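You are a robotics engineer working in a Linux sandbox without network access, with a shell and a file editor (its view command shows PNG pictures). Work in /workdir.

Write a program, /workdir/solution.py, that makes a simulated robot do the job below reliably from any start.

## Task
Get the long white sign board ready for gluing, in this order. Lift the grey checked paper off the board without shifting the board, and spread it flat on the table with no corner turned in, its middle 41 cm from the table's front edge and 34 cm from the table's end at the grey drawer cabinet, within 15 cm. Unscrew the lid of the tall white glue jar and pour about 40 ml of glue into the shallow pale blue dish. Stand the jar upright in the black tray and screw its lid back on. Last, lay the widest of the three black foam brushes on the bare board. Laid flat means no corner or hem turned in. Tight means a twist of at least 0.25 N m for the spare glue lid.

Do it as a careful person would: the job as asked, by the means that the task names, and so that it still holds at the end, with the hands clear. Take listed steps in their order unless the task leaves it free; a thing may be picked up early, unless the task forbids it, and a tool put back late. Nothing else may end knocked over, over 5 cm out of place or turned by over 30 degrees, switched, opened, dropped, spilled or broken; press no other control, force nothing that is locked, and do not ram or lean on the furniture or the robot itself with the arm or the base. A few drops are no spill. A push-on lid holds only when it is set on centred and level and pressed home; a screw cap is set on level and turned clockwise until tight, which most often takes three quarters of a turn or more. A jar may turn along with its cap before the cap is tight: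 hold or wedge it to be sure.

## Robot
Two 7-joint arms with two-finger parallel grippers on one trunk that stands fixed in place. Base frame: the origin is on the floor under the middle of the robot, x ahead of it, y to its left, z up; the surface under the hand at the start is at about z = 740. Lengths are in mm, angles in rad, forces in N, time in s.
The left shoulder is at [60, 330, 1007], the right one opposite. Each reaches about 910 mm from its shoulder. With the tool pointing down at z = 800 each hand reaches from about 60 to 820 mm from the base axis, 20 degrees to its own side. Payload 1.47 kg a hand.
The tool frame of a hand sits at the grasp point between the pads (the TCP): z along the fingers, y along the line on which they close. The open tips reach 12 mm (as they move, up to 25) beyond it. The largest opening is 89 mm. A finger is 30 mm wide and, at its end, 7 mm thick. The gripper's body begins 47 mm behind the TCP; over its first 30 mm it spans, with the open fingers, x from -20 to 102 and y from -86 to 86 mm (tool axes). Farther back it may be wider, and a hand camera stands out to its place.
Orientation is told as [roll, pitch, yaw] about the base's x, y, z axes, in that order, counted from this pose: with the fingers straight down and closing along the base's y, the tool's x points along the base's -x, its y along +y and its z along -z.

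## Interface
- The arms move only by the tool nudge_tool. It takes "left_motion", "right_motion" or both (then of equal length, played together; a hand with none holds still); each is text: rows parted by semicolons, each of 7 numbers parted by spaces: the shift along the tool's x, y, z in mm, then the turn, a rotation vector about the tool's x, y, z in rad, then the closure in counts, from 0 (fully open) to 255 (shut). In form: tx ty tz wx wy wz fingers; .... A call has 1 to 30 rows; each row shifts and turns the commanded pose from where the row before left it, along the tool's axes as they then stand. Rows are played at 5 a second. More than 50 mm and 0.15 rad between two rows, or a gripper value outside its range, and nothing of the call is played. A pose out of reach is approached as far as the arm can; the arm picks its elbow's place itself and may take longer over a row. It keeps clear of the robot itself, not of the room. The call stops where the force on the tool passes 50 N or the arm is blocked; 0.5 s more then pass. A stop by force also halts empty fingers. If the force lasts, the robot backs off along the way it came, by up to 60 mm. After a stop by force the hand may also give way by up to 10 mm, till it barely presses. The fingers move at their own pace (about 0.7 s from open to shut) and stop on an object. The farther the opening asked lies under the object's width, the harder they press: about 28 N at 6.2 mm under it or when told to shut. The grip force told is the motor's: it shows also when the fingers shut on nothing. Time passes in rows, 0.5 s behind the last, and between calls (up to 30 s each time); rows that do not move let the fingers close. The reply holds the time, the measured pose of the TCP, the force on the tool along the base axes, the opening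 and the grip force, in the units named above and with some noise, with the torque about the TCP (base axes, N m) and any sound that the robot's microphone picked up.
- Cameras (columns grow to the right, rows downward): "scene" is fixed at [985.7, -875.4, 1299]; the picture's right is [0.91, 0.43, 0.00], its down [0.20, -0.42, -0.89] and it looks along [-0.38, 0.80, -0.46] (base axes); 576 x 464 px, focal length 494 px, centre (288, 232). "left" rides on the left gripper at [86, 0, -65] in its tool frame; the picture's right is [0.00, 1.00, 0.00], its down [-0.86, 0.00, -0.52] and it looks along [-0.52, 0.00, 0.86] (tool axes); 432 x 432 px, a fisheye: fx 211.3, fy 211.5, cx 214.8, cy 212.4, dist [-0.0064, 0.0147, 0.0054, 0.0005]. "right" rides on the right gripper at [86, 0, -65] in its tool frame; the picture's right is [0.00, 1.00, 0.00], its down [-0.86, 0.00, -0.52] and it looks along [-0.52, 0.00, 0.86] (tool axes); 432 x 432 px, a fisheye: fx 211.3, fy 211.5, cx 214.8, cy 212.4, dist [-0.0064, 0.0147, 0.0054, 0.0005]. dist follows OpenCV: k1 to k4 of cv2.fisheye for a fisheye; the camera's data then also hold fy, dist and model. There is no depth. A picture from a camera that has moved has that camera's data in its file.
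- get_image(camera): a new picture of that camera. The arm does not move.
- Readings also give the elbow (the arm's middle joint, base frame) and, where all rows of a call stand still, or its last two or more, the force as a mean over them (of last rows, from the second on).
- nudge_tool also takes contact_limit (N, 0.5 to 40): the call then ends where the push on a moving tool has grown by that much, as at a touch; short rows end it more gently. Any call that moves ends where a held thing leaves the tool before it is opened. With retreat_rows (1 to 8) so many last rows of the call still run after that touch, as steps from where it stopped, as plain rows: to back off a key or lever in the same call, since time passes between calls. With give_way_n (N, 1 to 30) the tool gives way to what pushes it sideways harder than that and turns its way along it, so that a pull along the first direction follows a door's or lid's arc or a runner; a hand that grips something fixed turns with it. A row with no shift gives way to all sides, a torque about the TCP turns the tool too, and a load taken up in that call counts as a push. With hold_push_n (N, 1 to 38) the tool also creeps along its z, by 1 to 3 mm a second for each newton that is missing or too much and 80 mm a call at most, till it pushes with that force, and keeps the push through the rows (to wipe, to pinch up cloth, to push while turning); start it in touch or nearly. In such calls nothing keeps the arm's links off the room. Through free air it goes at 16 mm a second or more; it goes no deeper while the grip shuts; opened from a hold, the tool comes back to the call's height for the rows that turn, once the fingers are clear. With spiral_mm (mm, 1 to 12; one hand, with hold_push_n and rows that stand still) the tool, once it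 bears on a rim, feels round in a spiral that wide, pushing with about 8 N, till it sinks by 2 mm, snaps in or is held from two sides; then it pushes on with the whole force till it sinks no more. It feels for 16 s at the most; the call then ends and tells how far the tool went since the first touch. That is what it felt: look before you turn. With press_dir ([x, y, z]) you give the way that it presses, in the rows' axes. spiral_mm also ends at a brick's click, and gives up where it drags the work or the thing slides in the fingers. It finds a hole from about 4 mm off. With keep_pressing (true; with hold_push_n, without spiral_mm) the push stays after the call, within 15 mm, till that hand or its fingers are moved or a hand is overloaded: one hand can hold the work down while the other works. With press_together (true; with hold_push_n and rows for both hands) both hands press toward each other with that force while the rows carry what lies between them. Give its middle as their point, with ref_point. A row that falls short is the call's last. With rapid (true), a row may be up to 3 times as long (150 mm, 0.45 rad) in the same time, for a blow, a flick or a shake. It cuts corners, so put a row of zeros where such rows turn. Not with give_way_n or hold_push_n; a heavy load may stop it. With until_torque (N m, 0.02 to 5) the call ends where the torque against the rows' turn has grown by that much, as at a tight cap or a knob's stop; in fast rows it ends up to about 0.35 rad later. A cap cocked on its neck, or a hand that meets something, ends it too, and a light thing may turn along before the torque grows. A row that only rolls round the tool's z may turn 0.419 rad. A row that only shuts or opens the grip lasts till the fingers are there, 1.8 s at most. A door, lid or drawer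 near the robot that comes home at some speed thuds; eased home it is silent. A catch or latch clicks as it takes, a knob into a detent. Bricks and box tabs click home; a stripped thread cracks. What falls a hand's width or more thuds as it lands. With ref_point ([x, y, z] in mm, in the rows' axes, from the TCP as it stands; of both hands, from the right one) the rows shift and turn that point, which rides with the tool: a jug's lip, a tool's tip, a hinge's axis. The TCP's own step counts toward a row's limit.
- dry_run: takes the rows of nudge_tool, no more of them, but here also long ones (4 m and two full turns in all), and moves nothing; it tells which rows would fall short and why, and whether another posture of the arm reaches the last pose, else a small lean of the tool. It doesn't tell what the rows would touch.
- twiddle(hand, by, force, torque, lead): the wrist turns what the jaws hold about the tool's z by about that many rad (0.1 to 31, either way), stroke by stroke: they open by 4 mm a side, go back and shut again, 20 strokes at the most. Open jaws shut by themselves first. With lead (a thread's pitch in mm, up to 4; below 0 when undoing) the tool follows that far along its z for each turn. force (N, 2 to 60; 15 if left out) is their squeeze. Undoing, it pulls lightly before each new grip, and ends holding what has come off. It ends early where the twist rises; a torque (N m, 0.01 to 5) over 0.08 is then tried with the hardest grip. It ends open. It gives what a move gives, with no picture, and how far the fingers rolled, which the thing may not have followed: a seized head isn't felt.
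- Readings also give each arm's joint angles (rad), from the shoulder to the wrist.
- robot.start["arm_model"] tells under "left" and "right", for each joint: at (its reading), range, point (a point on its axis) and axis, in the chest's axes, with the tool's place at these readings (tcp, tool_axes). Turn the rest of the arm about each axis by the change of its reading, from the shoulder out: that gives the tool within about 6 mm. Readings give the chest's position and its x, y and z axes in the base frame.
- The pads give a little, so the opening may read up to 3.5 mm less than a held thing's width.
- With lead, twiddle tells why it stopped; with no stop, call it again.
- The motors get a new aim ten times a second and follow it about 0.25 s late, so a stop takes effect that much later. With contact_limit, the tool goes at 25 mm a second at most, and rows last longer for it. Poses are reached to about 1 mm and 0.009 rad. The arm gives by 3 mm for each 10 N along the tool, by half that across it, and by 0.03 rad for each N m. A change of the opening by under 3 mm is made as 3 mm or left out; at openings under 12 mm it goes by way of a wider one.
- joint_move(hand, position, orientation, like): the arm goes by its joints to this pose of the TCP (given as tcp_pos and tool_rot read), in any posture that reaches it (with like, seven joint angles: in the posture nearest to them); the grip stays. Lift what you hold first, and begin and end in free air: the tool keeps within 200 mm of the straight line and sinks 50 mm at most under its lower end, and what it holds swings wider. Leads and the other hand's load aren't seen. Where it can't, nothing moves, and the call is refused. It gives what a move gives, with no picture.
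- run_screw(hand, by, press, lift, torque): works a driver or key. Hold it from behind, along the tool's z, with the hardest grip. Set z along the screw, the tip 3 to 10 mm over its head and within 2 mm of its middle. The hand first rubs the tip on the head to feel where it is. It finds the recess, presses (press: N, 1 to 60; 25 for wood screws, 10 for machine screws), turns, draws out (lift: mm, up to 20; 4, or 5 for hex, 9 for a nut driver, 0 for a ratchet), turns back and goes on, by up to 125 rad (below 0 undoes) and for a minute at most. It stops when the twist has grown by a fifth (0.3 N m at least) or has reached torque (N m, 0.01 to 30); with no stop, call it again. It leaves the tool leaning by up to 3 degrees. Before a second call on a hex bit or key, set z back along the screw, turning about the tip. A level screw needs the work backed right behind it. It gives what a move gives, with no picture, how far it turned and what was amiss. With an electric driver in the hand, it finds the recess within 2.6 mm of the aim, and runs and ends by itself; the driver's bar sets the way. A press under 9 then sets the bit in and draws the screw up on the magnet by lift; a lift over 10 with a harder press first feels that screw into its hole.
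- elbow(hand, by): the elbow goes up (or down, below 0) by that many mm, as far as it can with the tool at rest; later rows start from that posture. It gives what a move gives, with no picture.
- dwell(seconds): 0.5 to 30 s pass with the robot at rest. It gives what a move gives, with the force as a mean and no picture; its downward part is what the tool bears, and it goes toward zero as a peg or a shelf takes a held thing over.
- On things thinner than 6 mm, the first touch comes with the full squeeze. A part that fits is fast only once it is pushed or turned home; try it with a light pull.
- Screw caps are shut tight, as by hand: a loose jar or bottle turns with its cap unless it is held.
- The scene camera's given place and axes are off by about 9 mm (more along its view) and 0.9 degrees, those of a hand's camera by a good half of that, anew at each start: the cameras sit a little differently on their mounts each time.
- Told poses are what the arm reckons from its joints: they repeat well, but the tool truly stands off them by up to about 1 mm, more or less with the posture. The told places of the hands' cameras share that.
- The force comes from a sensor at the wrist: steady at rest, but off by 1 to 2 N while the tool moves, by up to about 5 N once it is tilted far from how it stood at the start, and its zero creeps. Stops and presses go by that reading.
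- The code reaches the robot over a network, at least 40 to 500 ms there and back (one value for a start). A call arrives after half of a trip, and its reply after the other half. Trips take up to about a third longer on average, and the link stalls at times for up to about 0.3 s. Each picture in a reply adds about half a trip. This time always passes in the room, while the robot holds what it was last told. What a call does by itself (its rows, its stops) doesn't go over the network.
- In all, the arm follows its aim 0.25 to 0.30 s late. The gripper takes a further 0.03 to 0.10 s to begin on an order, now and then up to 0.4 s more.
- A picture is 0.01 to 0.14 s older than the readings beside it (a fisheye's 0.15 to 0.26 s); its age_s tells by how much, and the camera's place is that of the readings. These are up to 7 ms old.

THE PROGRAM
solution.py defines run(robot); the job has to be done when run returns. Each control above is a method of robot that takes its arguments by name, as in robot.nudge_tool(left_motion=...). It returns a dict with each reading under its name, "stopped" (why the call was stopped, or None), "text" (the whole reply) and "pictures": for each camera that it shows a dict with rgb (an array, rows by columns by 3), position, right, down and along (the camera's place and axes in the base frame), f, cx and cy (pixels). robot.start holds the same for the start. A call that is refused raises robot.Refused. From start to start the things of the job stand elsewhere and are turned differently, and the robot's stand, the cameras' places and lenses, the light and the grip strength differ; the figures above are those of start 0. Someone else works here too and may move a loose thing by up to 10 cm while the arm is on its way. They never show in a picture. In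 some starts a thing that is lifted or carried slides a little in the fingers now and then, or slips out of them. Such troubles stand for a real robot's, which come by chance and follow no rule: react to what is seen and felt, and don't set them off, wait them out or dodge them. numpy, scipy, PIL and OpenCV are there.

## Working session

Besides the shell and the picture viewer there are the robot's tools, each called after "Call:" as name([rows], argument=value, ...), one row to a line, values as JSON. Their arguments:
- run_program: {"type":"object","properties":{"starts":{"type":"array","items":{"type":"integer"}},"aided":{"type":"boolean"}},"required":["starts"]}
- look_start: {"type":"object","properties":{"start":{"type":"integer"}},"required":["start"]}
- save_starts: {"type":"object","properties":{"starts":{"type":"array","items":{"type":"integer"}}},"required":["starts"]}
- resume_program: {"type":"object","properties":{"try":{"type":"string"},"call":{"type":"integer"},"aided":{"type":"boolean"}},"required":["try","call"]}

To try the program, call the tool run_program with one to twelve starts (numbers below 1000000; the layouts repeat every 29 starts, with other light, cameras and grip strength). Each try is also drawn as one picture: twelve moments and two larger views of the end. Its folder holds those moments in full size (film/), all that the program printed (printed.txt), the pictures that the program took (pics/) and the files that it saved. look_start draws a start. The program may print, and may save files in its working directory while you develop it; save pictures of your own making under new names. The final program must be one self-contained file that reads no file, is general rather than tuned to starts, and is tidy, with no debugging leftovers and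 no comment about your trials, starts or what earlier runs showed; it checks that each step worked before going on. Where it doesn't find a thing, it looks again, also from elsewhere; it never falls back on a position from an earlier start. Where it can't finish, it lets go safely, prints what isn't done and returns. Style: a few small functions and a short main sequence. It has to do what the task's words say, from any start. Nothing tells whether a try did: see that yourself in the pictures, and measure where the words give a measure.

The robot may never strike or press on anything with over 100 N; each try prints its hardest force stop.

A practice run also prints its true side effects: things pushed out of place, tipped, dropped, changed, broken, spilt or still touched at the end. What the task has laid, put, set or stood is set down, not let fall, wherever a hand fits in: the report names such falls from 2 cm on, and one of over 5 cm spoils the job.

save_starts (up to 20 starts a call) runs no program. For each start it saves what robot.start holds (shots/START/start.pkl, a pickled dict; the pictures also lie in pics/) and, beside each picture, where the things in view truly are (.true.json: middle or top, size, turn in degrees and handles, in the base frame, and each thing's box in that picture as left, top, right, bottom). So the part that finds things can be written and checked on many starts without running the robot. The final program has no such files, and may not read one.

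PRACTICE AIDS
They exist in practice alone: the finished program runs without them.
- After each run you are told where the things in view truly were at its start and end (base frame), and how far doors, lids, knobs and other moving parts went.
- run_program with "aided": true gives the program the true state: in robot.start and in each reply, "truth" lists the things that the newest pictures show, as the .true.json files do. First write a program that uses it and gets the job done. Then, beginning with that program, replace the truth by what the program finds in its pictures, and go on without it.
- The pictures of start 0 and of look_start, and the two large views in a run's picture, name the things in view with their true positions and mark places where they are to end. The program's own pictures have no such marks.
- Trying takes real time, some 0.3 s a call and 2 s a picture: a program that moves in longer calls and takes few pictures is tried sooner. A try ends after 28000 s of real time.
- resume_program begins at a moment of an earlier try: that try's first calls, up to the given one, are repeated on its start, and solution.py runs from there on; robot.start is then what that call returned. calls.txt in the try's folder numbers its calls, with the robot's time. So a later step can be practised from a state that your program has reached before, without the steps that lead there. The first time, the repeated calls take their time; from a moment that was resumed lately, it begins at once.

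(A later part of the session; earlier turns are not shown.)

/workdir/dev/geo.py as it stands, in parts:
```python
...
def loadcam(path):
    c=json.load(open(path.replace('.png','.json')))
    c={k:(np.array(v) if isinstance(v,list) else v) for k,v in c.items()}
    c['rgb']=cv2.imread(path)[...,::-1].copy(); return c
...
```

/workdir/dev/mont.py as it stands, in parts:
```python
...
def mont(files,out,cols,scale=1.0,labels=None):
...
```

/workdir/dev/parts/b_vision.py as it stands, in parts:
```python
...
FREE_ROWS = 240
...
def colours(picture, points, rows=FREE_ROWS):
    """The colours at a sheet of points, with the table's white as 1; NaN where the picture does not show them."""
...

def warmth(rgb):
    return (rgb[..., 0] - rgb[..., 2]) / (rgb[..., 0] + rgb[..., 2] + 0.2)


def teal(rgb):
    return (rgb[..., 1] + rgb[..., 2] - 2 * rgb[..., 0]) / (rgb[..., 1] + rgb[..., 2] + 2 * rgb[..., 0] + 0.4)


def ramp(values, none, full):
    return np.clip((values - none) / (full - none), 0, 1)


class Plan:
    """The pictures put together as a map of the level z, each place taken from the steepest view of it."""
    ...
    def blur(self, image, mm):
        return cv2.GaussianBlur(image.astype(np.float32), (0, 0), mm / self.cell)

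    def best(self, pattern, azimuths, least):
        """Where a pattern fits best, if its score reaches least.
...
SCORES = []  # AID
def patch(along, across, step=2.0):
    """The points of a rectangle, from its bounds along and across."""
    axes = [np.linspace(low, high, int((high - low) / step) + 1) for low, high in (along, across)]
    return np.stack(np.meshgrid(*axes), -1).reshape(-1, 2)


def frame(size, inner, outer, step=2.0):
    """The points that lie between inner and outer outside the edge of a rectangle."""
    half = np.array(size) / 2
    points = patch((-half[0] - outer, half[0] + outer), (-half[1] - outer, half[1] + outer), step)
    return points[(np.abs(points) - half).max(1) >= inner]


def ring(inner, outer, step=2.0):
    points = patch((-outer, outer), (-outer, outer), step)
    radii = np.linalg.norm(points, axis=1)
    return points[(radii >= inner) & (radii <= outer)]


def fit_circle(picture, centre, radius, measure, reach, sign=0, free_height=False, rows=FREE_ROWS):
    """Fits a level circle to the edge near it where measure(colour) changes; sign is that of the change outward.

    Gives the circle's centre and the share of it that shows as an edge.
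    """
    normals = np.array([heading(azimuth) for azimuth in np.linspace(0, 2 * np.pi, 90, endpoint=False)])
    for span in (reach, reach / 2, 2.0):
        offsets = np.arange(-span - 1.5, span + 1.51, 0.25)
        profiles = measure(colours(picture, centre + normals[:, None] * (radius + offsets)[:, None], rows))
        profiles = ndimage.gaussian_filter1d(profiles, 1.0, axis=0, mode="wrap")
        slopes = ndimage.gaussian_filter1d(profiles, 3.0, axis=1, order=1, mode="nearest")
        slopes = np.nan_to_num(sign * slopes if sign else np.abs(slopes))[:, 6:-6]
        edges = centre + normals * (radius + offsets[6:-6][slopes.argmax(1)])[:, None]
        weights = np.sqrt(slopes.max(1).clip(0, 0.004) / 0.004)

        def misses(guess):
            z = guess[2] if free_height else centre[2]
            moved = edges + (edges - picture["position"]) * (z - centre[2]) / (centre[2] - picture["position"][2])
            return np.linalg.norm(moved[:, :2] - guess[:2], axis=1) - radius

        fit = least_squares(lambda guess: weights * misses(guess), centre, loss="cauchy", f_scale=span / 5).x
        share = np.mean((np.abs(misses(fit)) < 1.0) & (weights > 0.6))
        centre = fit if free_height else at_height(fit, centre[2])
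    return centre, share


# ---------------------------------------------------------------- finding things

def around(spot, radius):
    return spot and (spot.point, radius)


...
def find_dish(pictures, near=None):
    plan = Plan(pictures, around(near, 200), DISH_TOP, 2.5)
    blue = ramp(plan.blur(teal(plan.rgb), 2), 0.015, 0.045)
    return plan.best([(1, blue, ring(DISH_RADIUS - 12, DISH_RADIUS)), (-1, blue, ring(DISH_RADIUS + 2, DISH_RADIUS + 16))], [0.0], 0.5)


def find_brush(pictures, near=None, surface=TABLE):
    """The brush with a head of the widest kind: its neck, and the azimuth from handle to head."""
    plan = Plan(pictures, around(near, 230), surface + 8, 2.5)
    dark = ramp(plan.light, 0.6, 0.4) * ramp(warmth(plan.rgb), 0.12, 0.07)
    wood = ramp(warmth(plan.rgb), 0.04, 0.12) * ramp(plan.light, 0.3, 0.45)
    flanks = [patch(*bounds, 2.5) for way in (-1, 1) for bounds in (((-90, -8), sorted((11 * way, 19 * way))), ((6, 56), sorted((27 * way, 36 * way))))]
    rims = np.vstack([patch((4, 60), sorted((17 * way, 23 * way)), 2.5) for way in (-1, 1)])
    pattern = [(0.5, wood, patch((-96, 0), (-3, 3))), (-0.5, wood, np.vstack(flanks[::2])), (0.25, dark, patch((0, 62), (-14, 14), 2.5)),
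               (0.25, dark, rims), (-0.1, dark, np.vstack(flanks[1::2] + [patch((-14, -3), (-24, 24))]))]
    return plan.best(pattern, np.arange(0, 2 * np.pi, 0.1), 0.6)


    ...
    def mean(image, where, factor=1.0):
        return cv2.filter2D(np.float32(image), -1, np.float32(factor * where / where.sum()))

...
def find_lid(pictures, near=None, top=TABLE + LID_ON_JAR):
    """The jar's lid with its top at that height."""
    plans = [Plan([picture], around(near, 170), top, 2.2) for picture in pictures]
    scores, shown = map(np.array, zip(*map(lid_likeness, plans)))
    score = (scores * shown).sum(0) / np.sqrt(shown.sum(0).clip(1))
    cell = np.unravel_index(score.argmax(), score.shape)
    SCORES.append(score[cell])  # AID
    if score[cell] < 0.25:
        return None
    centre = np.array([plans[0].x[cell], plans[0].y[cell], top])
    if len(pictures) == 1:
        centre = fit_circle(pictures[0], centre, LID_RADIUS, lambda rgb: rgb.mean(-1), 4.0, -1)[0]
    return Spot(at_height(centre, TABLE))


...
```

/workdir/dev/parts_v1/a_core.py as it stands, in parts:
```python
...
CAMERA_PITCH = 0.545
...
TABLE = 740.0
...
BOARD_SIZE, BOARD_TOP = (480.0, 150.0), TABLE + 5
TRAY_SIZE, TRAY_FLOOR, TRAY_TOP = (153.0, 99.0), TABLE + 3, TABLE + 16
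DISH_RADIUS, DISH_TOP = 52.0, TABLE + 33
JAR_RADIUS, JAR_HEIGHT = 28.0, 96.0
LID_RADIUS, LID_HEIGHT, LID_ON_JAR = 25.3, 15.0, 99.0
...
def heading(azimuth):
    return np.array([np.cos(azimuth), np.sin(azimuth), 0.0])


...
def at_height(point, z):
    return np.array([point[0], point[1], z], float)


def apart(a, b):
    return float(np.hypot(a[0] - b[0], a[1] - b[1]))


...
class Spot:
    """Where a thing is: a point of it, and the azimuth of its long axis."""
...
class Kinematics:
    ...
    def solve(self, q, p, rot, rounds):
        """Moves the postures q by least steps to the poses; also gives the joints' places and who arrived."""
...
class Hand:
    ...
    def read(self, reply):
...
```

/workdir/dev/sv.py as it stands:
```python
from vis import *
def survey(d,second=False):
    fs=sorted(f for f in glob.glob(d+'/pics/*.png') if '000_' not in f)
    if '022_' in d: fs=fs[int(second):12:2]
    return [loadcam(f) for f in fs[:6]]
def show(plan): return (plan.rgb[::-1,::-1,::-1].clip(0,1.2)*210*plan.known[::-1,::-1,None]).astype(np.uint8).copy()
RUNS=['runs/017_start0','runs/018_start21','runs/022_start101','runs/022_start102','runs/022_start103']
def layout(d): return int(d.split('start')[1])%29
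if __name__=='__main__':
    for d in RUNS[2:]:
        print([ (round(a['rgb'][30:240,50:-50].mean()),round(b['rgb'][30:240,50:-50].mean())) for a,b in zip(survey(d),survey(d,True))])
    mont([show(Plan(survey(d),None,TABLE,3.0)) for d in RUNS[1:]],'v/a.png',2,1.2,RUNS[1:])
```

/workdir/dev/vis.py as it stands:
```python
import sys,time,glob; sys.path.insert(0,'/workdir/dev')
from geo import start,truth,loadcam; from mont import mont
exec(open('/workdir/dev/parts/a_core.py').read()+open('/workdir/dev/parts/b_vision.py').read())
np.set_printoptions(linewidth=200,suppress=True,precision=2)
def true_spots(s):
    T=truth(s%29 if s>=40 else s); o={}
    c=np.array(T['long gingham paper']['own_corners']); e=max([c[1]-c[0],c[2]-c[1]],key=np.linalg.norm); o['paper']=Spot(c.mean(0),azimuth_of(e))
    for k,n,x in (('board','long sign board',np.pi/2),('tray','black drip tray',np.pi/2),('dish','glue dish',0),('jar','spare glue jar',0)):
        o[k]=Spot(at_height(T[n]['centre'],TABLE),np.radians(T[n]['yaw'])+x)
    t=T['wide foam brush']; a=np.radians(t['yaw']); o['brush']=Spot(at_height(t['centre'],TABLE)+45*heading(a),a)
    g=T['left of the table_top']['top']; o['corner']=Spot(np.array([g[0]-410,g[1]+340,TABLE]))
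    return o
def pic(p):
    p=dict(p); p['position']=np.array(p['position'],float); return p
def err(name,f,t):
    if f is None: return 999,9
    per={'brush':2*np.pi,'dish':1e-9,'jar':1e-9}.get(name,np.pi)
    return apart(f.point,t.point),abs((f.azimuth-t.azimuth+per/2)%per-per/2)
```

View /workdir/v/a.png

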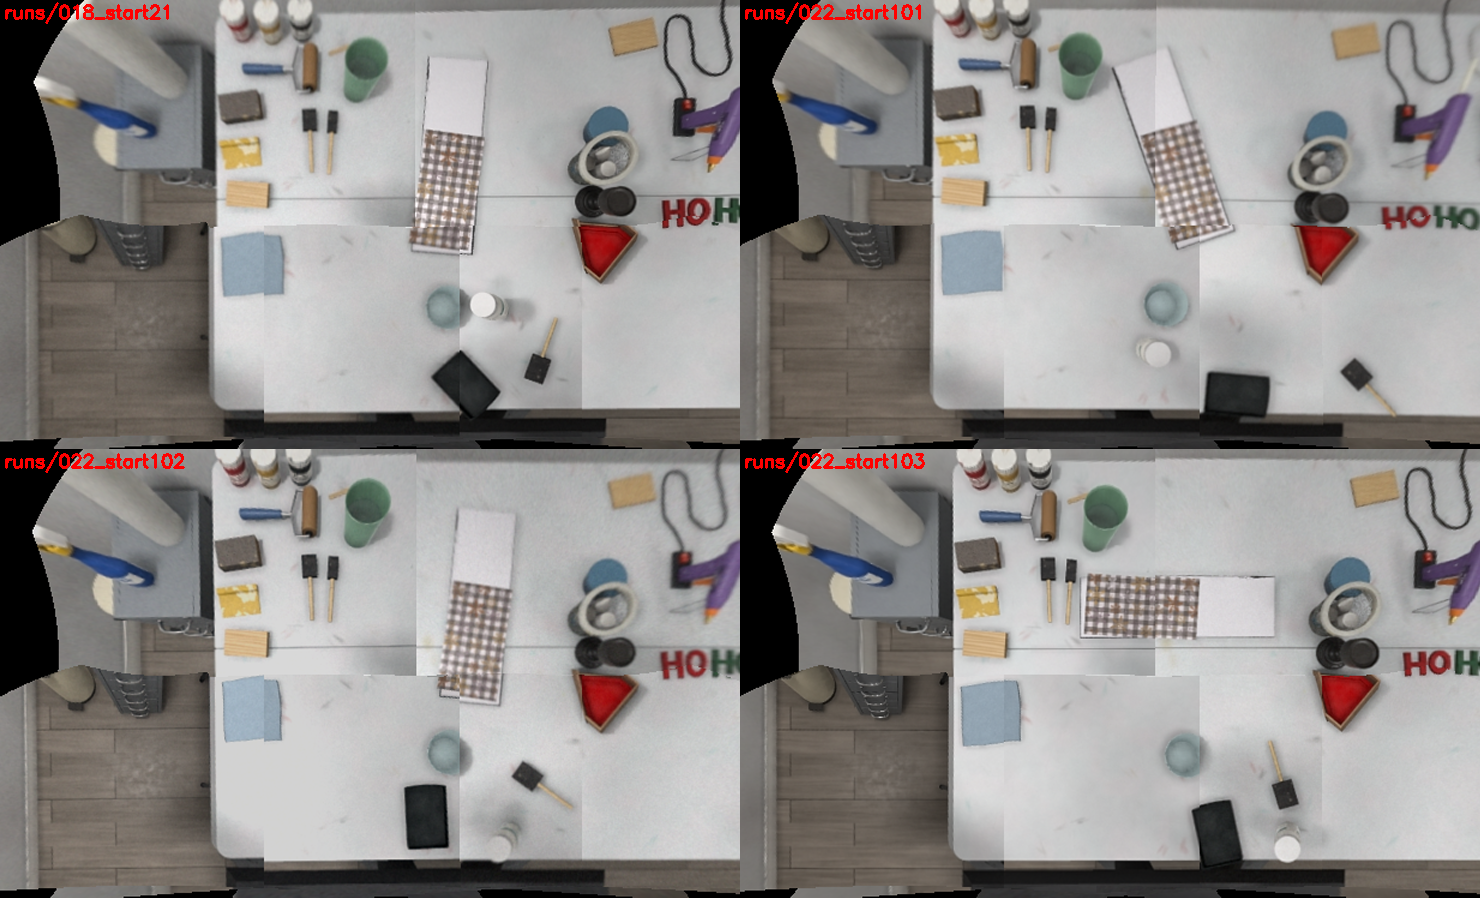

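```bash
cd /workdir; cat >> dev/parts/b_vision.py <<'E'


def find_board(pictures, near=None):
    """The bare board, by the thin shadow round it."""
    plan = Plan(pictures, around(near, 450), BOARD_TOP - 2, 2.5)
    groove = cv2.morphologyEx(plan.blur(plan.light, 1.2), cv2.MORPH_BLACKHAT, np.ones((7, 7)))
    line = plan.blur(cv2.dilate(np.float32(ramp(groove, 0.015, 0.06)), np.ones((3, 3))), 2)
    plain = ramp(plan.light, 0.5, 0.7)
    pattern = [(1, line, frame(BOARD_SIZE, -2, 2, 3)), (-0.5, line, frame(BOARD_SIZE, -40, -12, 7)), (-0.5, line, frame(BOARD_SIZE, 12, 26, 7)),
               (-1, 1 - plain, frame(BOARD_SIZE, -75, -12, 9))]
    return plan.best(pattern, np.arange(0, np.pi, 0.03), 0.35)


def find_corner(pictures):
    """The table's front corner at its left end, where the drawer cabinet stands."""
    plan = Plan(pictures, None, TABLE, 6.0)
    white = ramp(plan.light, 0.5, 0.7)
    strips = [np.vstack([patch(band, (-400, -40), 6), patch((40, 280), [-bound for bound in band[::-1]], 6)]) for band in ((3, 40), (-40, -3))]
    return plan.best([(1, white, strips[0]), (-1, white, strips[1])], [0.0], 0.6)


def find_clutter(pictures, corner):
    """Cylinders round what stands tall enough to hide the white table in every view."""
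    cylinders = []
    for z in TABLE + np.array([30, 70, 110]):
        plans = [Plan([picture], None, z, 8.0) for picture in pictures]
        bare = [plan.known & (plan.light > 0.62) & (np.ptp(plan.rgb, axis=2) < 0.12) for plan in plans]
        solid = ~np.any(bare, 0) & (np.sum([plan.known for plan in plans], 0) > 1)
        solid &= (plans[0].x > corner[0] + 90) & (plans[0].y < corner[1] - 90)
        labels, count = ndimage.label(ndimage.binary_opening(solid, np.ones((3, 3))))
        for label in range(1, count + 1):
            centre, radius = cv2.minEnclosingCircle(np.float32([plans[0].x[labels == label], plans[0].y[labels == label]]).T)
            cylinders.append([*centre, radius + 4, z + 15])
    return cylinders
E
cat > dev/t3.py <<'E'
from sv import *
ims=[]
for d in RUNS[1:]:
    P=survey(d); T=true_spots(layout(d)); out=[]
    for name,f in (('paper',find_paper),('tray',find_tray),('dish',find_dish),('brush',find_brush),('jar',find_lid),('corner',find_corner)):
        t0=time.time(); r=f(P); out.append('%s %.0f %.2f s%.2f t%.1f'%(name,*err(name,r,T[name]),SCORES[-1],time.time()-t0))
    print(d,' | '.join(out))
    pl=Plan(P,None,TABLE,3.0); im=show(pl)
    for x,y,r,z in find_clutter(P,T['corner'].point):
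        cv2.circle(im,(int(im.shape[1]-(y+800)/3),int(im.shape[0]-(x-130)/3)),int(r/3),{45:(0,255,0),85:(0,200,255),125:(0,0,255)}[int(z-740)],1)
    ims.append(im)
mont(ims,'v/a.png',2,1.2,RUNS[1:])
E
python3 dev/t3.py; ls runs/022_start102/pics | grep png | tail -9; ls runs/017_start0/pics | grep png
```

```text
runs/018_start21 paper 9 0.05 s0.71 t1.6 | tray 7 0.05 s0.82 t2.0 | dish 625 0.00 s0.68 t0.4 | brush 2 0.02 s0.97 t8.6 | jar 3 0.00 s0.61 t1.3 | corner 15 0.00 s0.92 t0.1
runs/022_start101 paper 6 0.01 s0.74 t1.5 | tray 6 0.00 s0.78 t2.1 | dish 7 0.00 s0.77 t0.4 | brush 8 0.01 s0.96 t8.3 | jar 7 0.00 s0.82 t1.1 | corner 12 0.00 s0.98 t0.1
runs/022_start102 paper 1 0.02 s0.84 t1.4 | tray 6 0.02 s0.96 t2.0 | dish 7 0.00 s0.78 t0.4 | brush 8 0.01 s0.94 t8.8 | jar 4 0.00 s1.04 t1.1 | corner 13 0.00 s0.91 t0.1
runs/022_start103 paper 3 0.04 s0.80 t2.0 | tray 4 0.02 s0.77 t2.7 | dish 7 0.00 s0.75 t0.5 | brush 2 0.01 s0.97 t11.8 | jar 2 0.00 s1.03 t1.4 | corner 19 0.00 s0.93 t0.1
204_right.png
208_left.png
244_left.png
253_right.png
256_right.png
260_right.png
262_right.png
267_right.png
274_right.png
000_left.png
000_right.png
000_scene.png
002_right.png
005_left.png
007_right.png
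010_right.png
012_left.png
015_left.png
019_right.png
022_right.png
030_right.png
043_left.png
048_right.png
050_right.png
057_left.png
064_left.png
066_right.png
135_left.png
136_right.png
```

View /workdir/v/a.png

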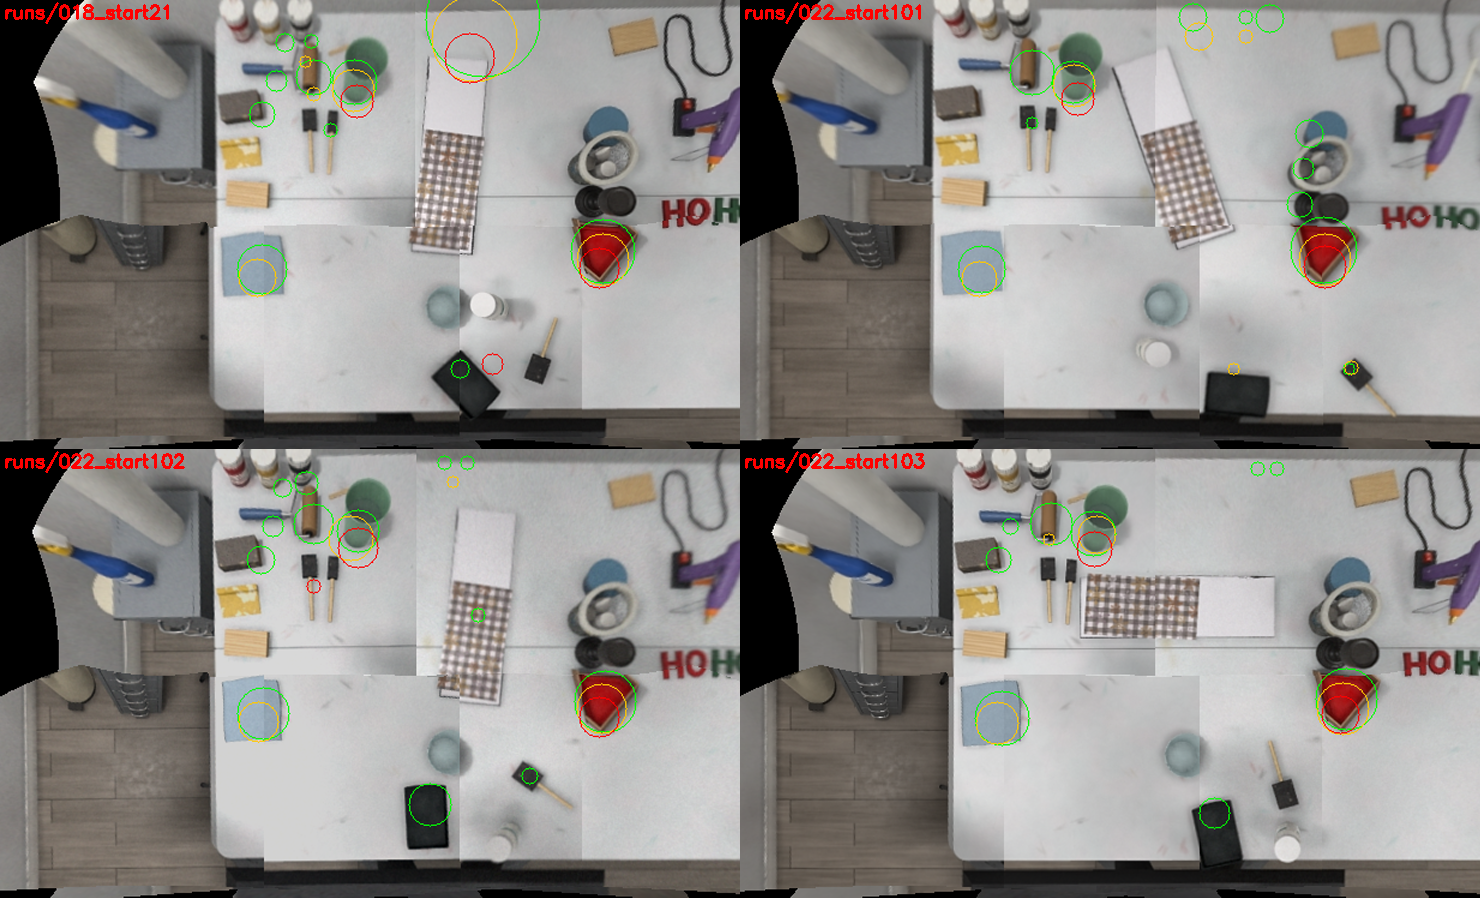

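```bash
cd /workdir; cat > dev/t4.py <<'E'
from sv import *
for d in RUNS[1:]:
    P=survey(d); T=true_spots(layout(d)); off=T['corner'].point-[225,510,740]
    o=[]
    for n,c,z,rr in (('dish',T['dish'].point,773,(40,50)),('cup',np.array([1025,155,0])+off,825,(0,36)),('rag',np.array([589,416,0])+off,743,(0,50)),('blue',np.array([910,-440,0])+off,780,(0,20))):
        pts=np.hstack([ring(*rr),np.zeros((len(ring(*rr)),1))])+at_height(c,z)
        p=min(P,key=lambda p:apart(p['position'],c)); col=colours(p,pts[None])[0]; o.append('%s %s'%(n,np.nanmedian(col,0)))
    print(d,*o)
ims=[]
for f,s in (('022_start102/pics/253_right',15),('022_start102/pics/274_right',15),('018_start0/pics/217_right',0),('022_start102/pics/074_left',15)):
    p=loadcam('runs/'+f+'.png'); T=true_spots(s); t0=time.time()
    r=find_board([p],T['paper']); print(f,err('board',r,T['board']),SCORES[-1],time.time()-t0)
    plan=Plan([p],(T['paper'].point,450),743,2.5); groove = cv2.morphologyEx(plan.blur(plan.light, 1.2), cv2.MORPH_BLACKHAT, np.ones((7, 7)))
    ims+=[show(plan),np.dstack([np.uint8(ramp(groove,0.015,0.06)[::-1,::-1]*255)]*3)]
mont(ims,'v/a.png',4,1,range(8))
E
python3 dev/t4.py
```

```text
runs/018_start21 dish [0.65 0.71 0.71] cup [0.34 0.44 0.38] rag [nan nan nan] blue [0.35 0.49 0.57]
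runs/022_start101 dish [0.66 0.71 0.71] cup [0.34 0.43 0.37] rag [0.7  0.78 0.85] blue [0.37 0.5  0.58]
runs/022_start102 dish [0.66 0.72 0.73] cup [0.34 0.42 0.37] rag [nan nan nan] blue [0.38 0.52 0.6 ]
runs/022_start103 dish [0.66 0.73 0.73] cup [0.35 0.44 0.38] rag [nan nan nan] blue [0.38 0.51 0.59]
022_start102/pics/253_right (2.5383108270931274, np.float64(0.01225379692075279)) 0.8291209936141968 9.248423337936401
022_start102/pics/274_right (0.9269343090912194, np.float64(0.011595841091646797)) 0.8339348435401917 6.500465631484985
018_start0/pics/217_right (286.6749841248259, np.float64(0.008402101393905737)) 0.5155710577964783 8.417765855789185
022_start102/pics/074_left (5.253450179327143, np.float64(0.028056661106051983)) 0.4630599617958069 7.4692347049713135
numpy/lib/_nanfunctions_impl.py:1216: RuntimeWarning: All-NaN slice encountered
  return fnb._ureduce(a, func=_nanmedian, keepdims=keepdims,
```

View /workdir/v/a.png

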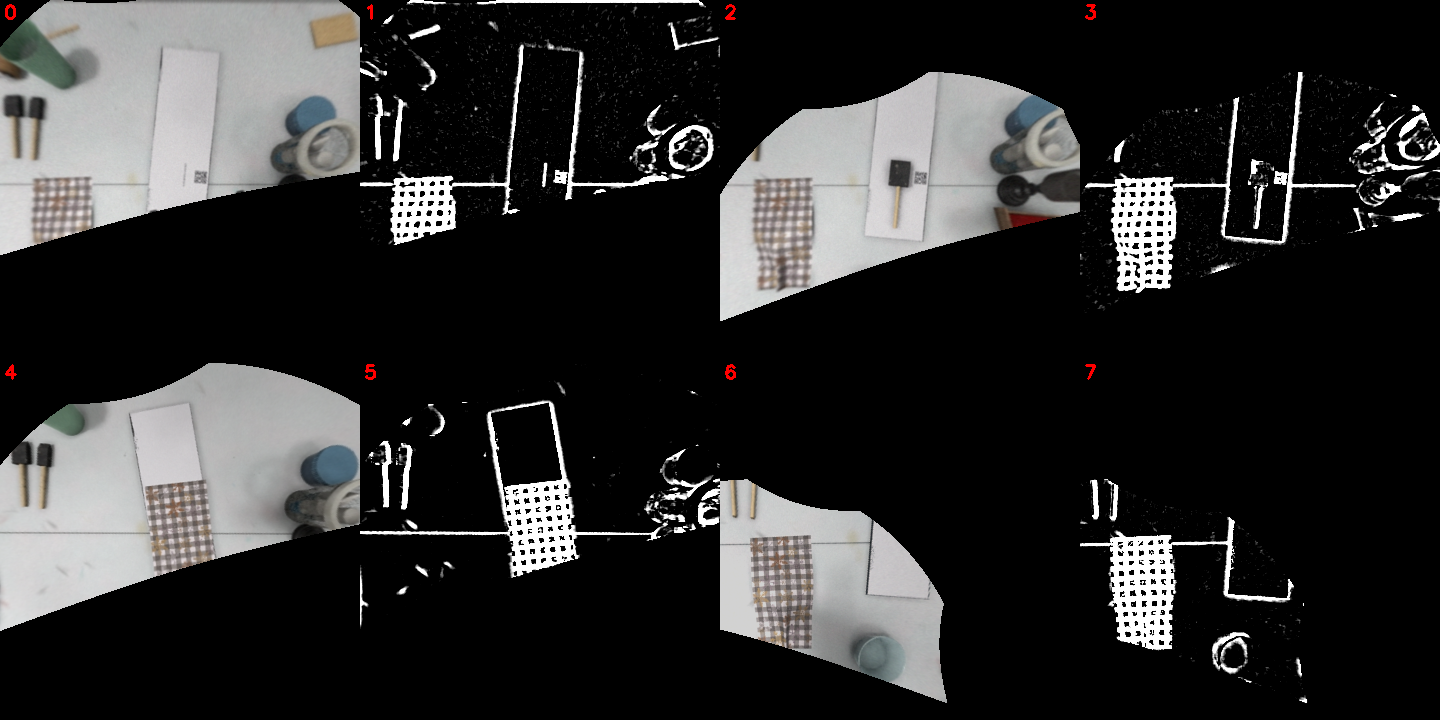

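```bash
cd /workdir; python3 - <<'E'
s=open('dev/parts/b_vision.py').read()
s=s[:s.index('def find_clutter')].rstrip()+'\n'
s=s.replace('''    blue = ramp(plan.blur(teal(plan.rgb), 2), 0.015, 0.045)
''','''    rgb = plan.blur(plan.rgb, 2)
    blue = ramp(teal(rgb), 0.015, 0.045) * ramp(np.abs(rgb[..., 2] - rgb[..., 1]) / (plan.light + 0.1), 0.08, 0.04)
''')
s=s.replace('''around(near, 450), BOARD_TOP - 2, 2.5)
    groove = cv2.morphologyEx(plan.blur(plan.light, 1.2), cv2.MORPH_BLACKHAT, np.ones((7, 7)))
    line = plan.blur(cv2.dilate(np.float32(ramp(groove, 0.015, 0.06)), np.ones((3, 3))), 2)
    plain = ramp(plan.light, 0.5, 0.7)
    pattern = [(1, line, frame(BOARD_SIZE, -2, 2, 3)), (-0.5, line, frame(BOARD_SIZE, -40, -12, 7)), (-0.5, line, frame(BOARD_SIZE, 12, 26, 7)),
               (-1, 1 - plain, frame(BOARD_SIZE, -75, -12, 9))]
    return plan.best(pattern, np.arange(0, np.pi, 0.03), 0.35)''','''around(near, 450), BOARD_TOP - 2, 3.0)
    groove = cv2.morphologyEx(plan.blur(plan.light, 1.5), cv2.MORPH_BLACKHAT, np.ones((7, 7)))
    line = plan.blur(cv2.dilate(np.float32(ramp(groove, 0.015, 0.06)), np.ones((3, 3))), 2)
    pattern = [(1, line, frame(BOARD_SIZE, -2, 2, 3)), (-1, np.maximum(line, ramp(plan.light, 0.7, 0.5)), frame(BOARD_SIZE, -75, -12, 7))]
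    return plan.best(pattern, np.arange(0, np.pi, 0.04), 0.6)''')
s=s.replace("surface + 8, 2.5)","surface + 8, 2.5 if near else 4.0)")
s+='''

def find_mouth(pictures, near):
    """The open jar in the tray, by the bright rim round its dark inside."""
    centre, share = fit_circle(pictures[0], at_height(near.point, TRAY_FLOOR + JAR_HEIGHT), MOUTH_RADIUS, brightness, 8.0, 1)
    SCORES.append(share)  # AID
    return Spot(at_height(centre, TABLE)) if share > 0.5 else None
'''
s=s.replace("def warmth(rgb):","def brightness(rgb):\n    return rgb.mean(-1)\n\n\ndef warmth(rgb):").replace("lambda rgb: rgb.mean(-1)","brightness")
open('dev/parts/b_vision.py','w').write(s)
s=open('dev/parts/a_core.py').read()
s=s.replace("JAR_RADIUS, JAR_HEIGHT = 28.0, 96.0","JAR_RADIUS, JAR_HEIGHT, MOUTH_RADIUS = 28.0, 96.0, 20.5").replace("TABLE + 3, TABLE + 16","TABLE + 4, TABLE + 16")
open('dev/parts/a_core.py','w').write(s)
E
ls runs/018_start21/pics runs/022_start101/pics | grep png | tr '\n' ' '; cat > dev/t5.py <<'E'
from sv import *
def toolrot(p):
    r,d,a=[np.array(p[k]) for k in ('right','down','along')]
    c,s=np.cos(CAMERA_PITCH),np.sin(CAMERA_PITCH)
    return np.stack([-c*d-s*a,r,-s*d+c*a],1)
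ims=[]
for d,side,(a,b,c,m),jar,mouth in (('018_start0','right',(19,21,36,156),(439,-299),(342,-48)),('022_start102','right',(93,95,108,199),(353,-114),(328,-13)),('022_start102','right',(79,82,None,None),(289,-228),None)):
    L=lambda n:loadcam('runs/%s/pics/%03d_%s.png'%(d,n,side))
    near=Spot(np.array([*jar,740.])+[5,5,0]); pa,pb=L(a),L(b); fa,fb=find_lid([pa],near),find_lid([pb],near)
    e=np.zeros(3); e[:2]=np.linalg.solve((toolrot(pb)-toolrot(pa))[:2,:2],(fb.point-fa.point)[:2])
    print(d,'raw',fa.point[:2]-jar,fb.point[:2]-jar,SCORES[-2:],'cal',e,'->',(fb.point-toolrot(pb)@e)[:2]-jar)
    if c:
        p=L(c); p['position']=p['position']-toolrot(p)@e; f=find_lid([p],near); print('   held',f and f.point[:2]-jar,SCORES[-1])
        p=L(m); p['position']=p['position']-toolrot(p)@e
        for R in (19.5,20.5,21.5):
            MOUTH_RADIUS=R; import vis; vis.MOUTH_RADIUS=R
            f=find_mouth([p],Spot(np.array([*mouth,740.])+[3,-4,0])); print('   mouth',R,f and f.point[:2]-mouth,SCORES[-1])
        im=show(Plan([p],(np.array([*mouth,0.]),45),840,0.25)); cv2.circle(im,(180,180),82,(0,0,255),1); ims.append(im)
mont(ims,'v/a.png',4,1,range(8))
E
python3 dev/t5.py
```

```text
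000_left.png 000_right.png 000_scene.png 002_right.png 005_left.png 007_right.png 009_right.png 012_left.png 014_left.png 018_right.png 021_right.png 032_right.png 035_right.png 042_left.png 048_left.png 050_right.png 119_left.png 120_right.png 124_left.png 127_right.png 131_right.png 134_right.png 138_right.png 141_right.png 145_right.png 147_right.png 148_left.png 155_right.png 159_left.png 164_left.png 166_right.png 169_left.png 173_left.png 215_left.png 225_right.png 228_right.png 233_left.png 236_left.png 240_left.png 249_right.png 000_left.png 000_right.png 000_scene.png 002_right.png 005_right.png 007_left.png 010_left.png 012_right.png 014_right.png 017_right.png 019_right.png 022_left.png 024_left.png 026_left.png 029_left.png 033_right.png 036_right.png 044_right.png 070_left.png 073_left.png 081_left.png 092_left.png 097_right.png 099_right.png 106_left.png 110_left.png 113_right.png 133_left.png 134_right.png 018_start0 raw [-1.44  3.45] [-3.93  0.05] [np.float64(0.7176629304885864), np.float64(0.7799348831176758)] cal [-3.18  2.5   0.  ] -> [ 0.11 -0.3 ]
   held [-0.28 -0.21] 0.8959790468215942
   mouth 19.5 None 0.4777777777777778
   mouth 20.5 [ 0.17 -0.09] 1.0
   mouth 21.5 [-0.02 -0.86] 0.6111111111111112
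022_start102 raw [ 0.73 -3.2 ] [ 1.82 -2.2 ] [np.float64(0.7533088326454163), np.float64(0.6771558523178101)] cal [ 1.26 -0.64  0.  ] -> [ 0.46 -1.81]
   held [ 1.32 -3.04] 0.8981286883354187
   mouth 19.5 [ 1.05 -2.79] 1.0
   mouth 20.5 None 0.4777777777777778
   mouth 21.5 None 0.34444444444444444
022_start102 raw [ 1.63 -3.26] [ 1.45 -2.94] [np.float64(0.5037476420402527), np.float64(0.733159601688385)] cal [-0.08 -0.34  0.  ] -> [ 1.28 -3.25]
```

View /workdir/v/a.png

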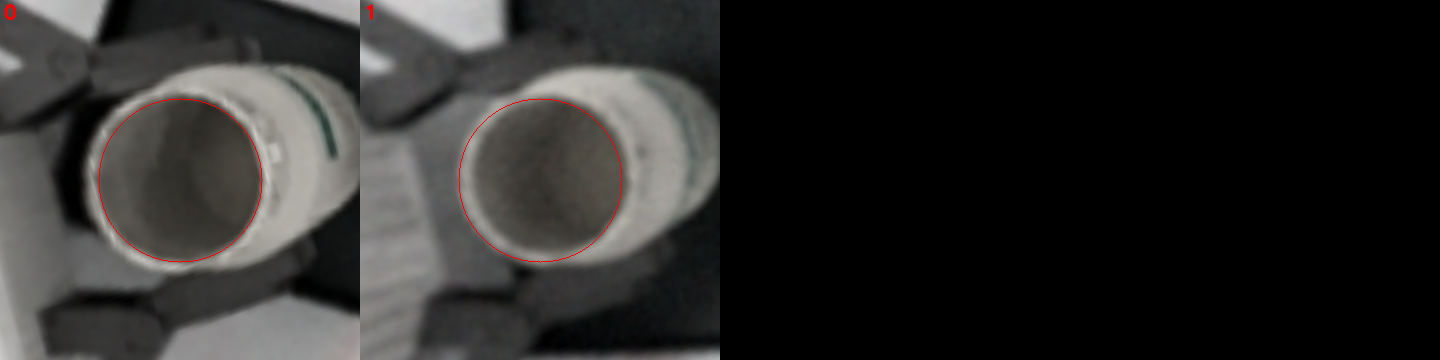

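```bash
cd /workdir; python3 - <<'E'
s=open('dev/parts/b_vision.py').read()
a=s.index('def fit_circle'); b=s.index('# ---------------------------------------------------------------- finding things')
s=s[:a]+'''def fit_circle(picture, centre, radius, measure, reach, rows=FREE_ROWS):
    """Fits a level circle of about that radius to an edge near it, across which measure(colour) falls outward.

    Gives its centre, its radius and the share of it that shows as an edge.
    """
    normals = np.array([heading(azimuth) for azimuth in np.linspace(0, 2 * np.pi, 90, endpoint=False)])
    circle = np.array([centre[0], centre[1], radius])
    for span in (reach, reach / 2, 2.0):
        offsets = circle[2] + np.arange(-span - 1.5, span + 1.51, 0.25)
        middle = at_height(circle, centre[2])
        profiles = ndimage.gaussian_filter1d(measure(colours(picture, middle + normals[:, None] * offsets[:, None], rows)), 1.0, 0, mode="wrap")
        falls = np.nan_to_num(-ndimage.gaussian_filter1d(profiles, 3.0, 1, order=1, mode="nearest"))[:, 6:-6]
        edges = (middle + normals * offsets[6:-6][falls.argmax(1), None])[:, :2]
        weights = np.sqrt(falls.max(1).clip(0, 0.004) / 0.004)

        def misses(guess):
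            return np.linalg.norm(edges - guess[:2], axis=1) - guess[2]

        circle = least_squares(lambda guess: np.append(weights * misses(guess), guess[2] - radius), circle, loss="cauchy", f_scale=span / 5).x
    return at_height(circle, centre[2]), circle[2], np.mean((np.abs(misses(circle)) < 1.0) & (weights > 0.6))


'''+s[b:]
s=s.replace("centre = fit_circle(pictures[0], centre, LID_RADIUS, brightness, 4.0, -1)[0]","centre, r, sh = fit_circle(pictures[0], centre, LID_RADIUS, brightness, 4.0); SCORES.append((round(float(r),1),round(float(sh),2)))")
s=s.replace("centre, share = fit_circle(pictures[0], at_height(near.point, TRAY_FLOOR + JAR_HEIGHT), MOUTH_RADIUS, brightness, 8.0, 1)\n    SCORES.append(share)","centre, r, share = fit_circle(pictures[0], at_height(near.point, TRAY_FLOOR + JAR_HEIGHT), MOUTH_RADIUS, lambda rgb: -brightness(rgb), 8.0)\n    SCORES.append((r,share))")
open('dev/parts/b_vision.py','w').write(s)
s=open('dev/t5.py').read()
s=s.replace("SCORES[-2:]","SCORES[-3::2]").replace("for R in (19.5,20.5,21.5)","for R in (20.0,)").replace("(289,-228),None))","(289,-228),None),('022_start101','right',(97,99,113,None),(374,28),None),('018_start21','right',(32,35,50,166),(JX,JY),(286,-116)))").replace("        p=L(m)","    if m:\n        p=L(m)")
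s=s.replace("ims=[]","ims=[]; JX,JY=[float(x) for x in [l for l in open('runs/018_start21/printed.txt') if 'calibrated' in l][-1].split('[')[2].split()[:2]]")
s=s.replace("    e=np.zeros(3);","    for q in (pa,pb): im=show(Plan([q],(np.array([*jar,0.]),45),839,0.25)); cv2.circle(im,(180,180),101,(0,0,255),1); ims.append(im)\n    e=np.zeros(3);").replace("4,1,range(8)","5,0.8,range(20)")
open('dev/t5.py','w').write(s)
E
python3 dev/t5.py
```

```text
018_start0 raw [-1.6   3.47] [-3.92  0.05] [(25.0, 1.0), (25.1, 1.0)] cal [-3.04  2.57  0.  ] -> [ 0.05 -0.15]
   held [-0.26 -0.06] (25.5, 0.99)
   mouth 20.0 [0.19 0.05] (np.float64(20.757872133220367), np.float64(1.0))
022_start102 raw [-0.45 -3.52] [ 3.23 -2.1 ] [(24.3, 0.94), (24.2, 0.99)] cal [ 3.74 -0.36  0.  ] -> [0.24 0.18]
   held [ 0.16 -0.24] (24.5, 1.0)
   mouth 20.0 [ 0.65 -0.38] (np.float64(19.415618383418334), np.float64(1.0))
022_start102 raw [-0.23 -3.24] [ 3.02 -2.7 ] [(23.8, 0.96), (23.9, 0.81)] cal [3.16 0.32 0.  ] -> [ 0.95 -0.3 ]
022_start101 raw [4.12 2.39] [-0.2   4.57] [(25.0, 0.98), (25.1, 1.0)] cal [-3.42 -3.1   0.  ] -> [ 0.2  -0.03]
   held [0.16 0.29] (25.7, 0.98)
018_start21 raw [-0.24 -4.76] [ 4.44 -2.48] [(23.6, 1.0), (23.6, 1.0)] cal [ 4.89 -0.92  0.  ] -> [0.24 0.19]
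   held [1.42 0.38] (23.9, 1.0)
   mouth 20.0 [ 0.68 -0.35] (np.float64(19.52464778785746), np.float64(1.0))
```

View /workdir/v/a.png

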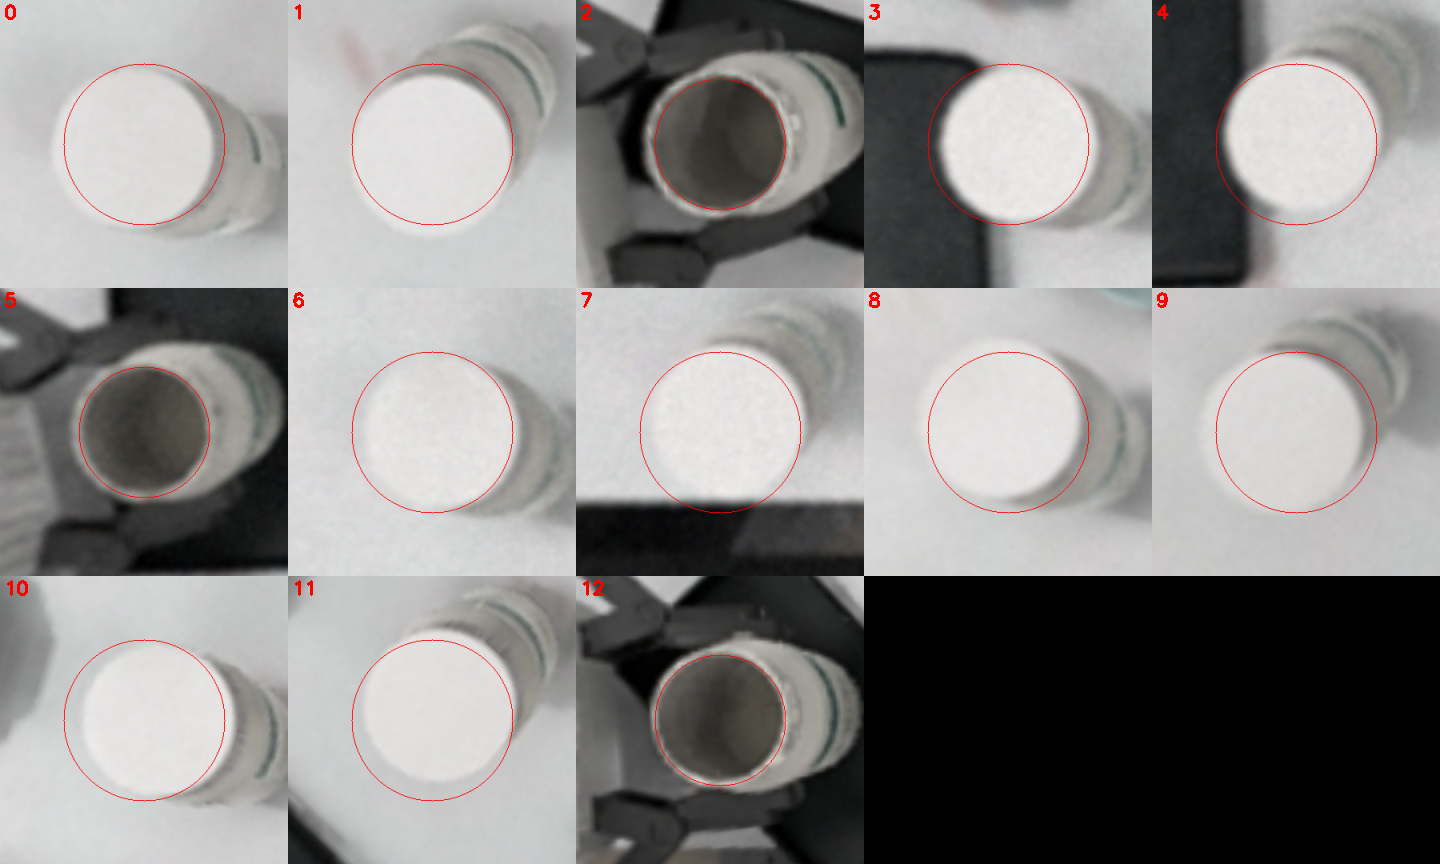

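```bash
cd /workdir; cat > dev/jarcurve.py <<'E'
import numpy as np
g=np.arange(-28,28,.5)+.25; X,Y,Z=np.meshgrid(g,g,np.arange(0,96,.5)+.25,indexing='ij')
for R,z0,sh,lip in ((26,3,78,17.5),(26.5,2,76,18),(25.5,3,80,17),(26,3,74,17)):
    r=np.interp(Z,[0,sh,84,96],[R,R,20.5,20.5]); ins=(np.hypot(X,Y)<r)&(Z>z0)
    x,z=X[ins],Z[ins]
    print(R,round(ins.sum()/8000),[ (t,round(((z-96)*np.cos(np.radians(t))-(x-lip)*np.sin(np.radians(t))<0).sum()/8000)) for t in (30,40,45,50,55,60,65,69.7,78,84,90,96)])
E
python3 dev/jarcurve.py
```

```text
26 185 [(30, 170), (40, 161), (45, 156), (50, 148), (55, 139), (60, 128), (65, 113), (69.7, 94), (78, 60), (84, 38), (90, 18), (96, 5)]
26.5 193 [(30, 178), (40, 168), (45, 162), (50, 154), (55, 145), (60, 133), (65, 116), (69.7, 97), (78, 62), (84, 38), (90, 18), (96, 5)]
25.5 180 [(30, 165), (40, 157), (45, 151), (50, 144), (55, 136), (60, 126), (65, 111), (69.7, 93), (78, 60), (84, 38), (90, 19), (96, 5)]
26 184 [(30, 170), (40, 161), (45, 156), (50, 148), (55, 140), (60, 129), (65, 114), (69.7, 96), (78, 62), (84, 39), (90, 20), (96, 5)]
```

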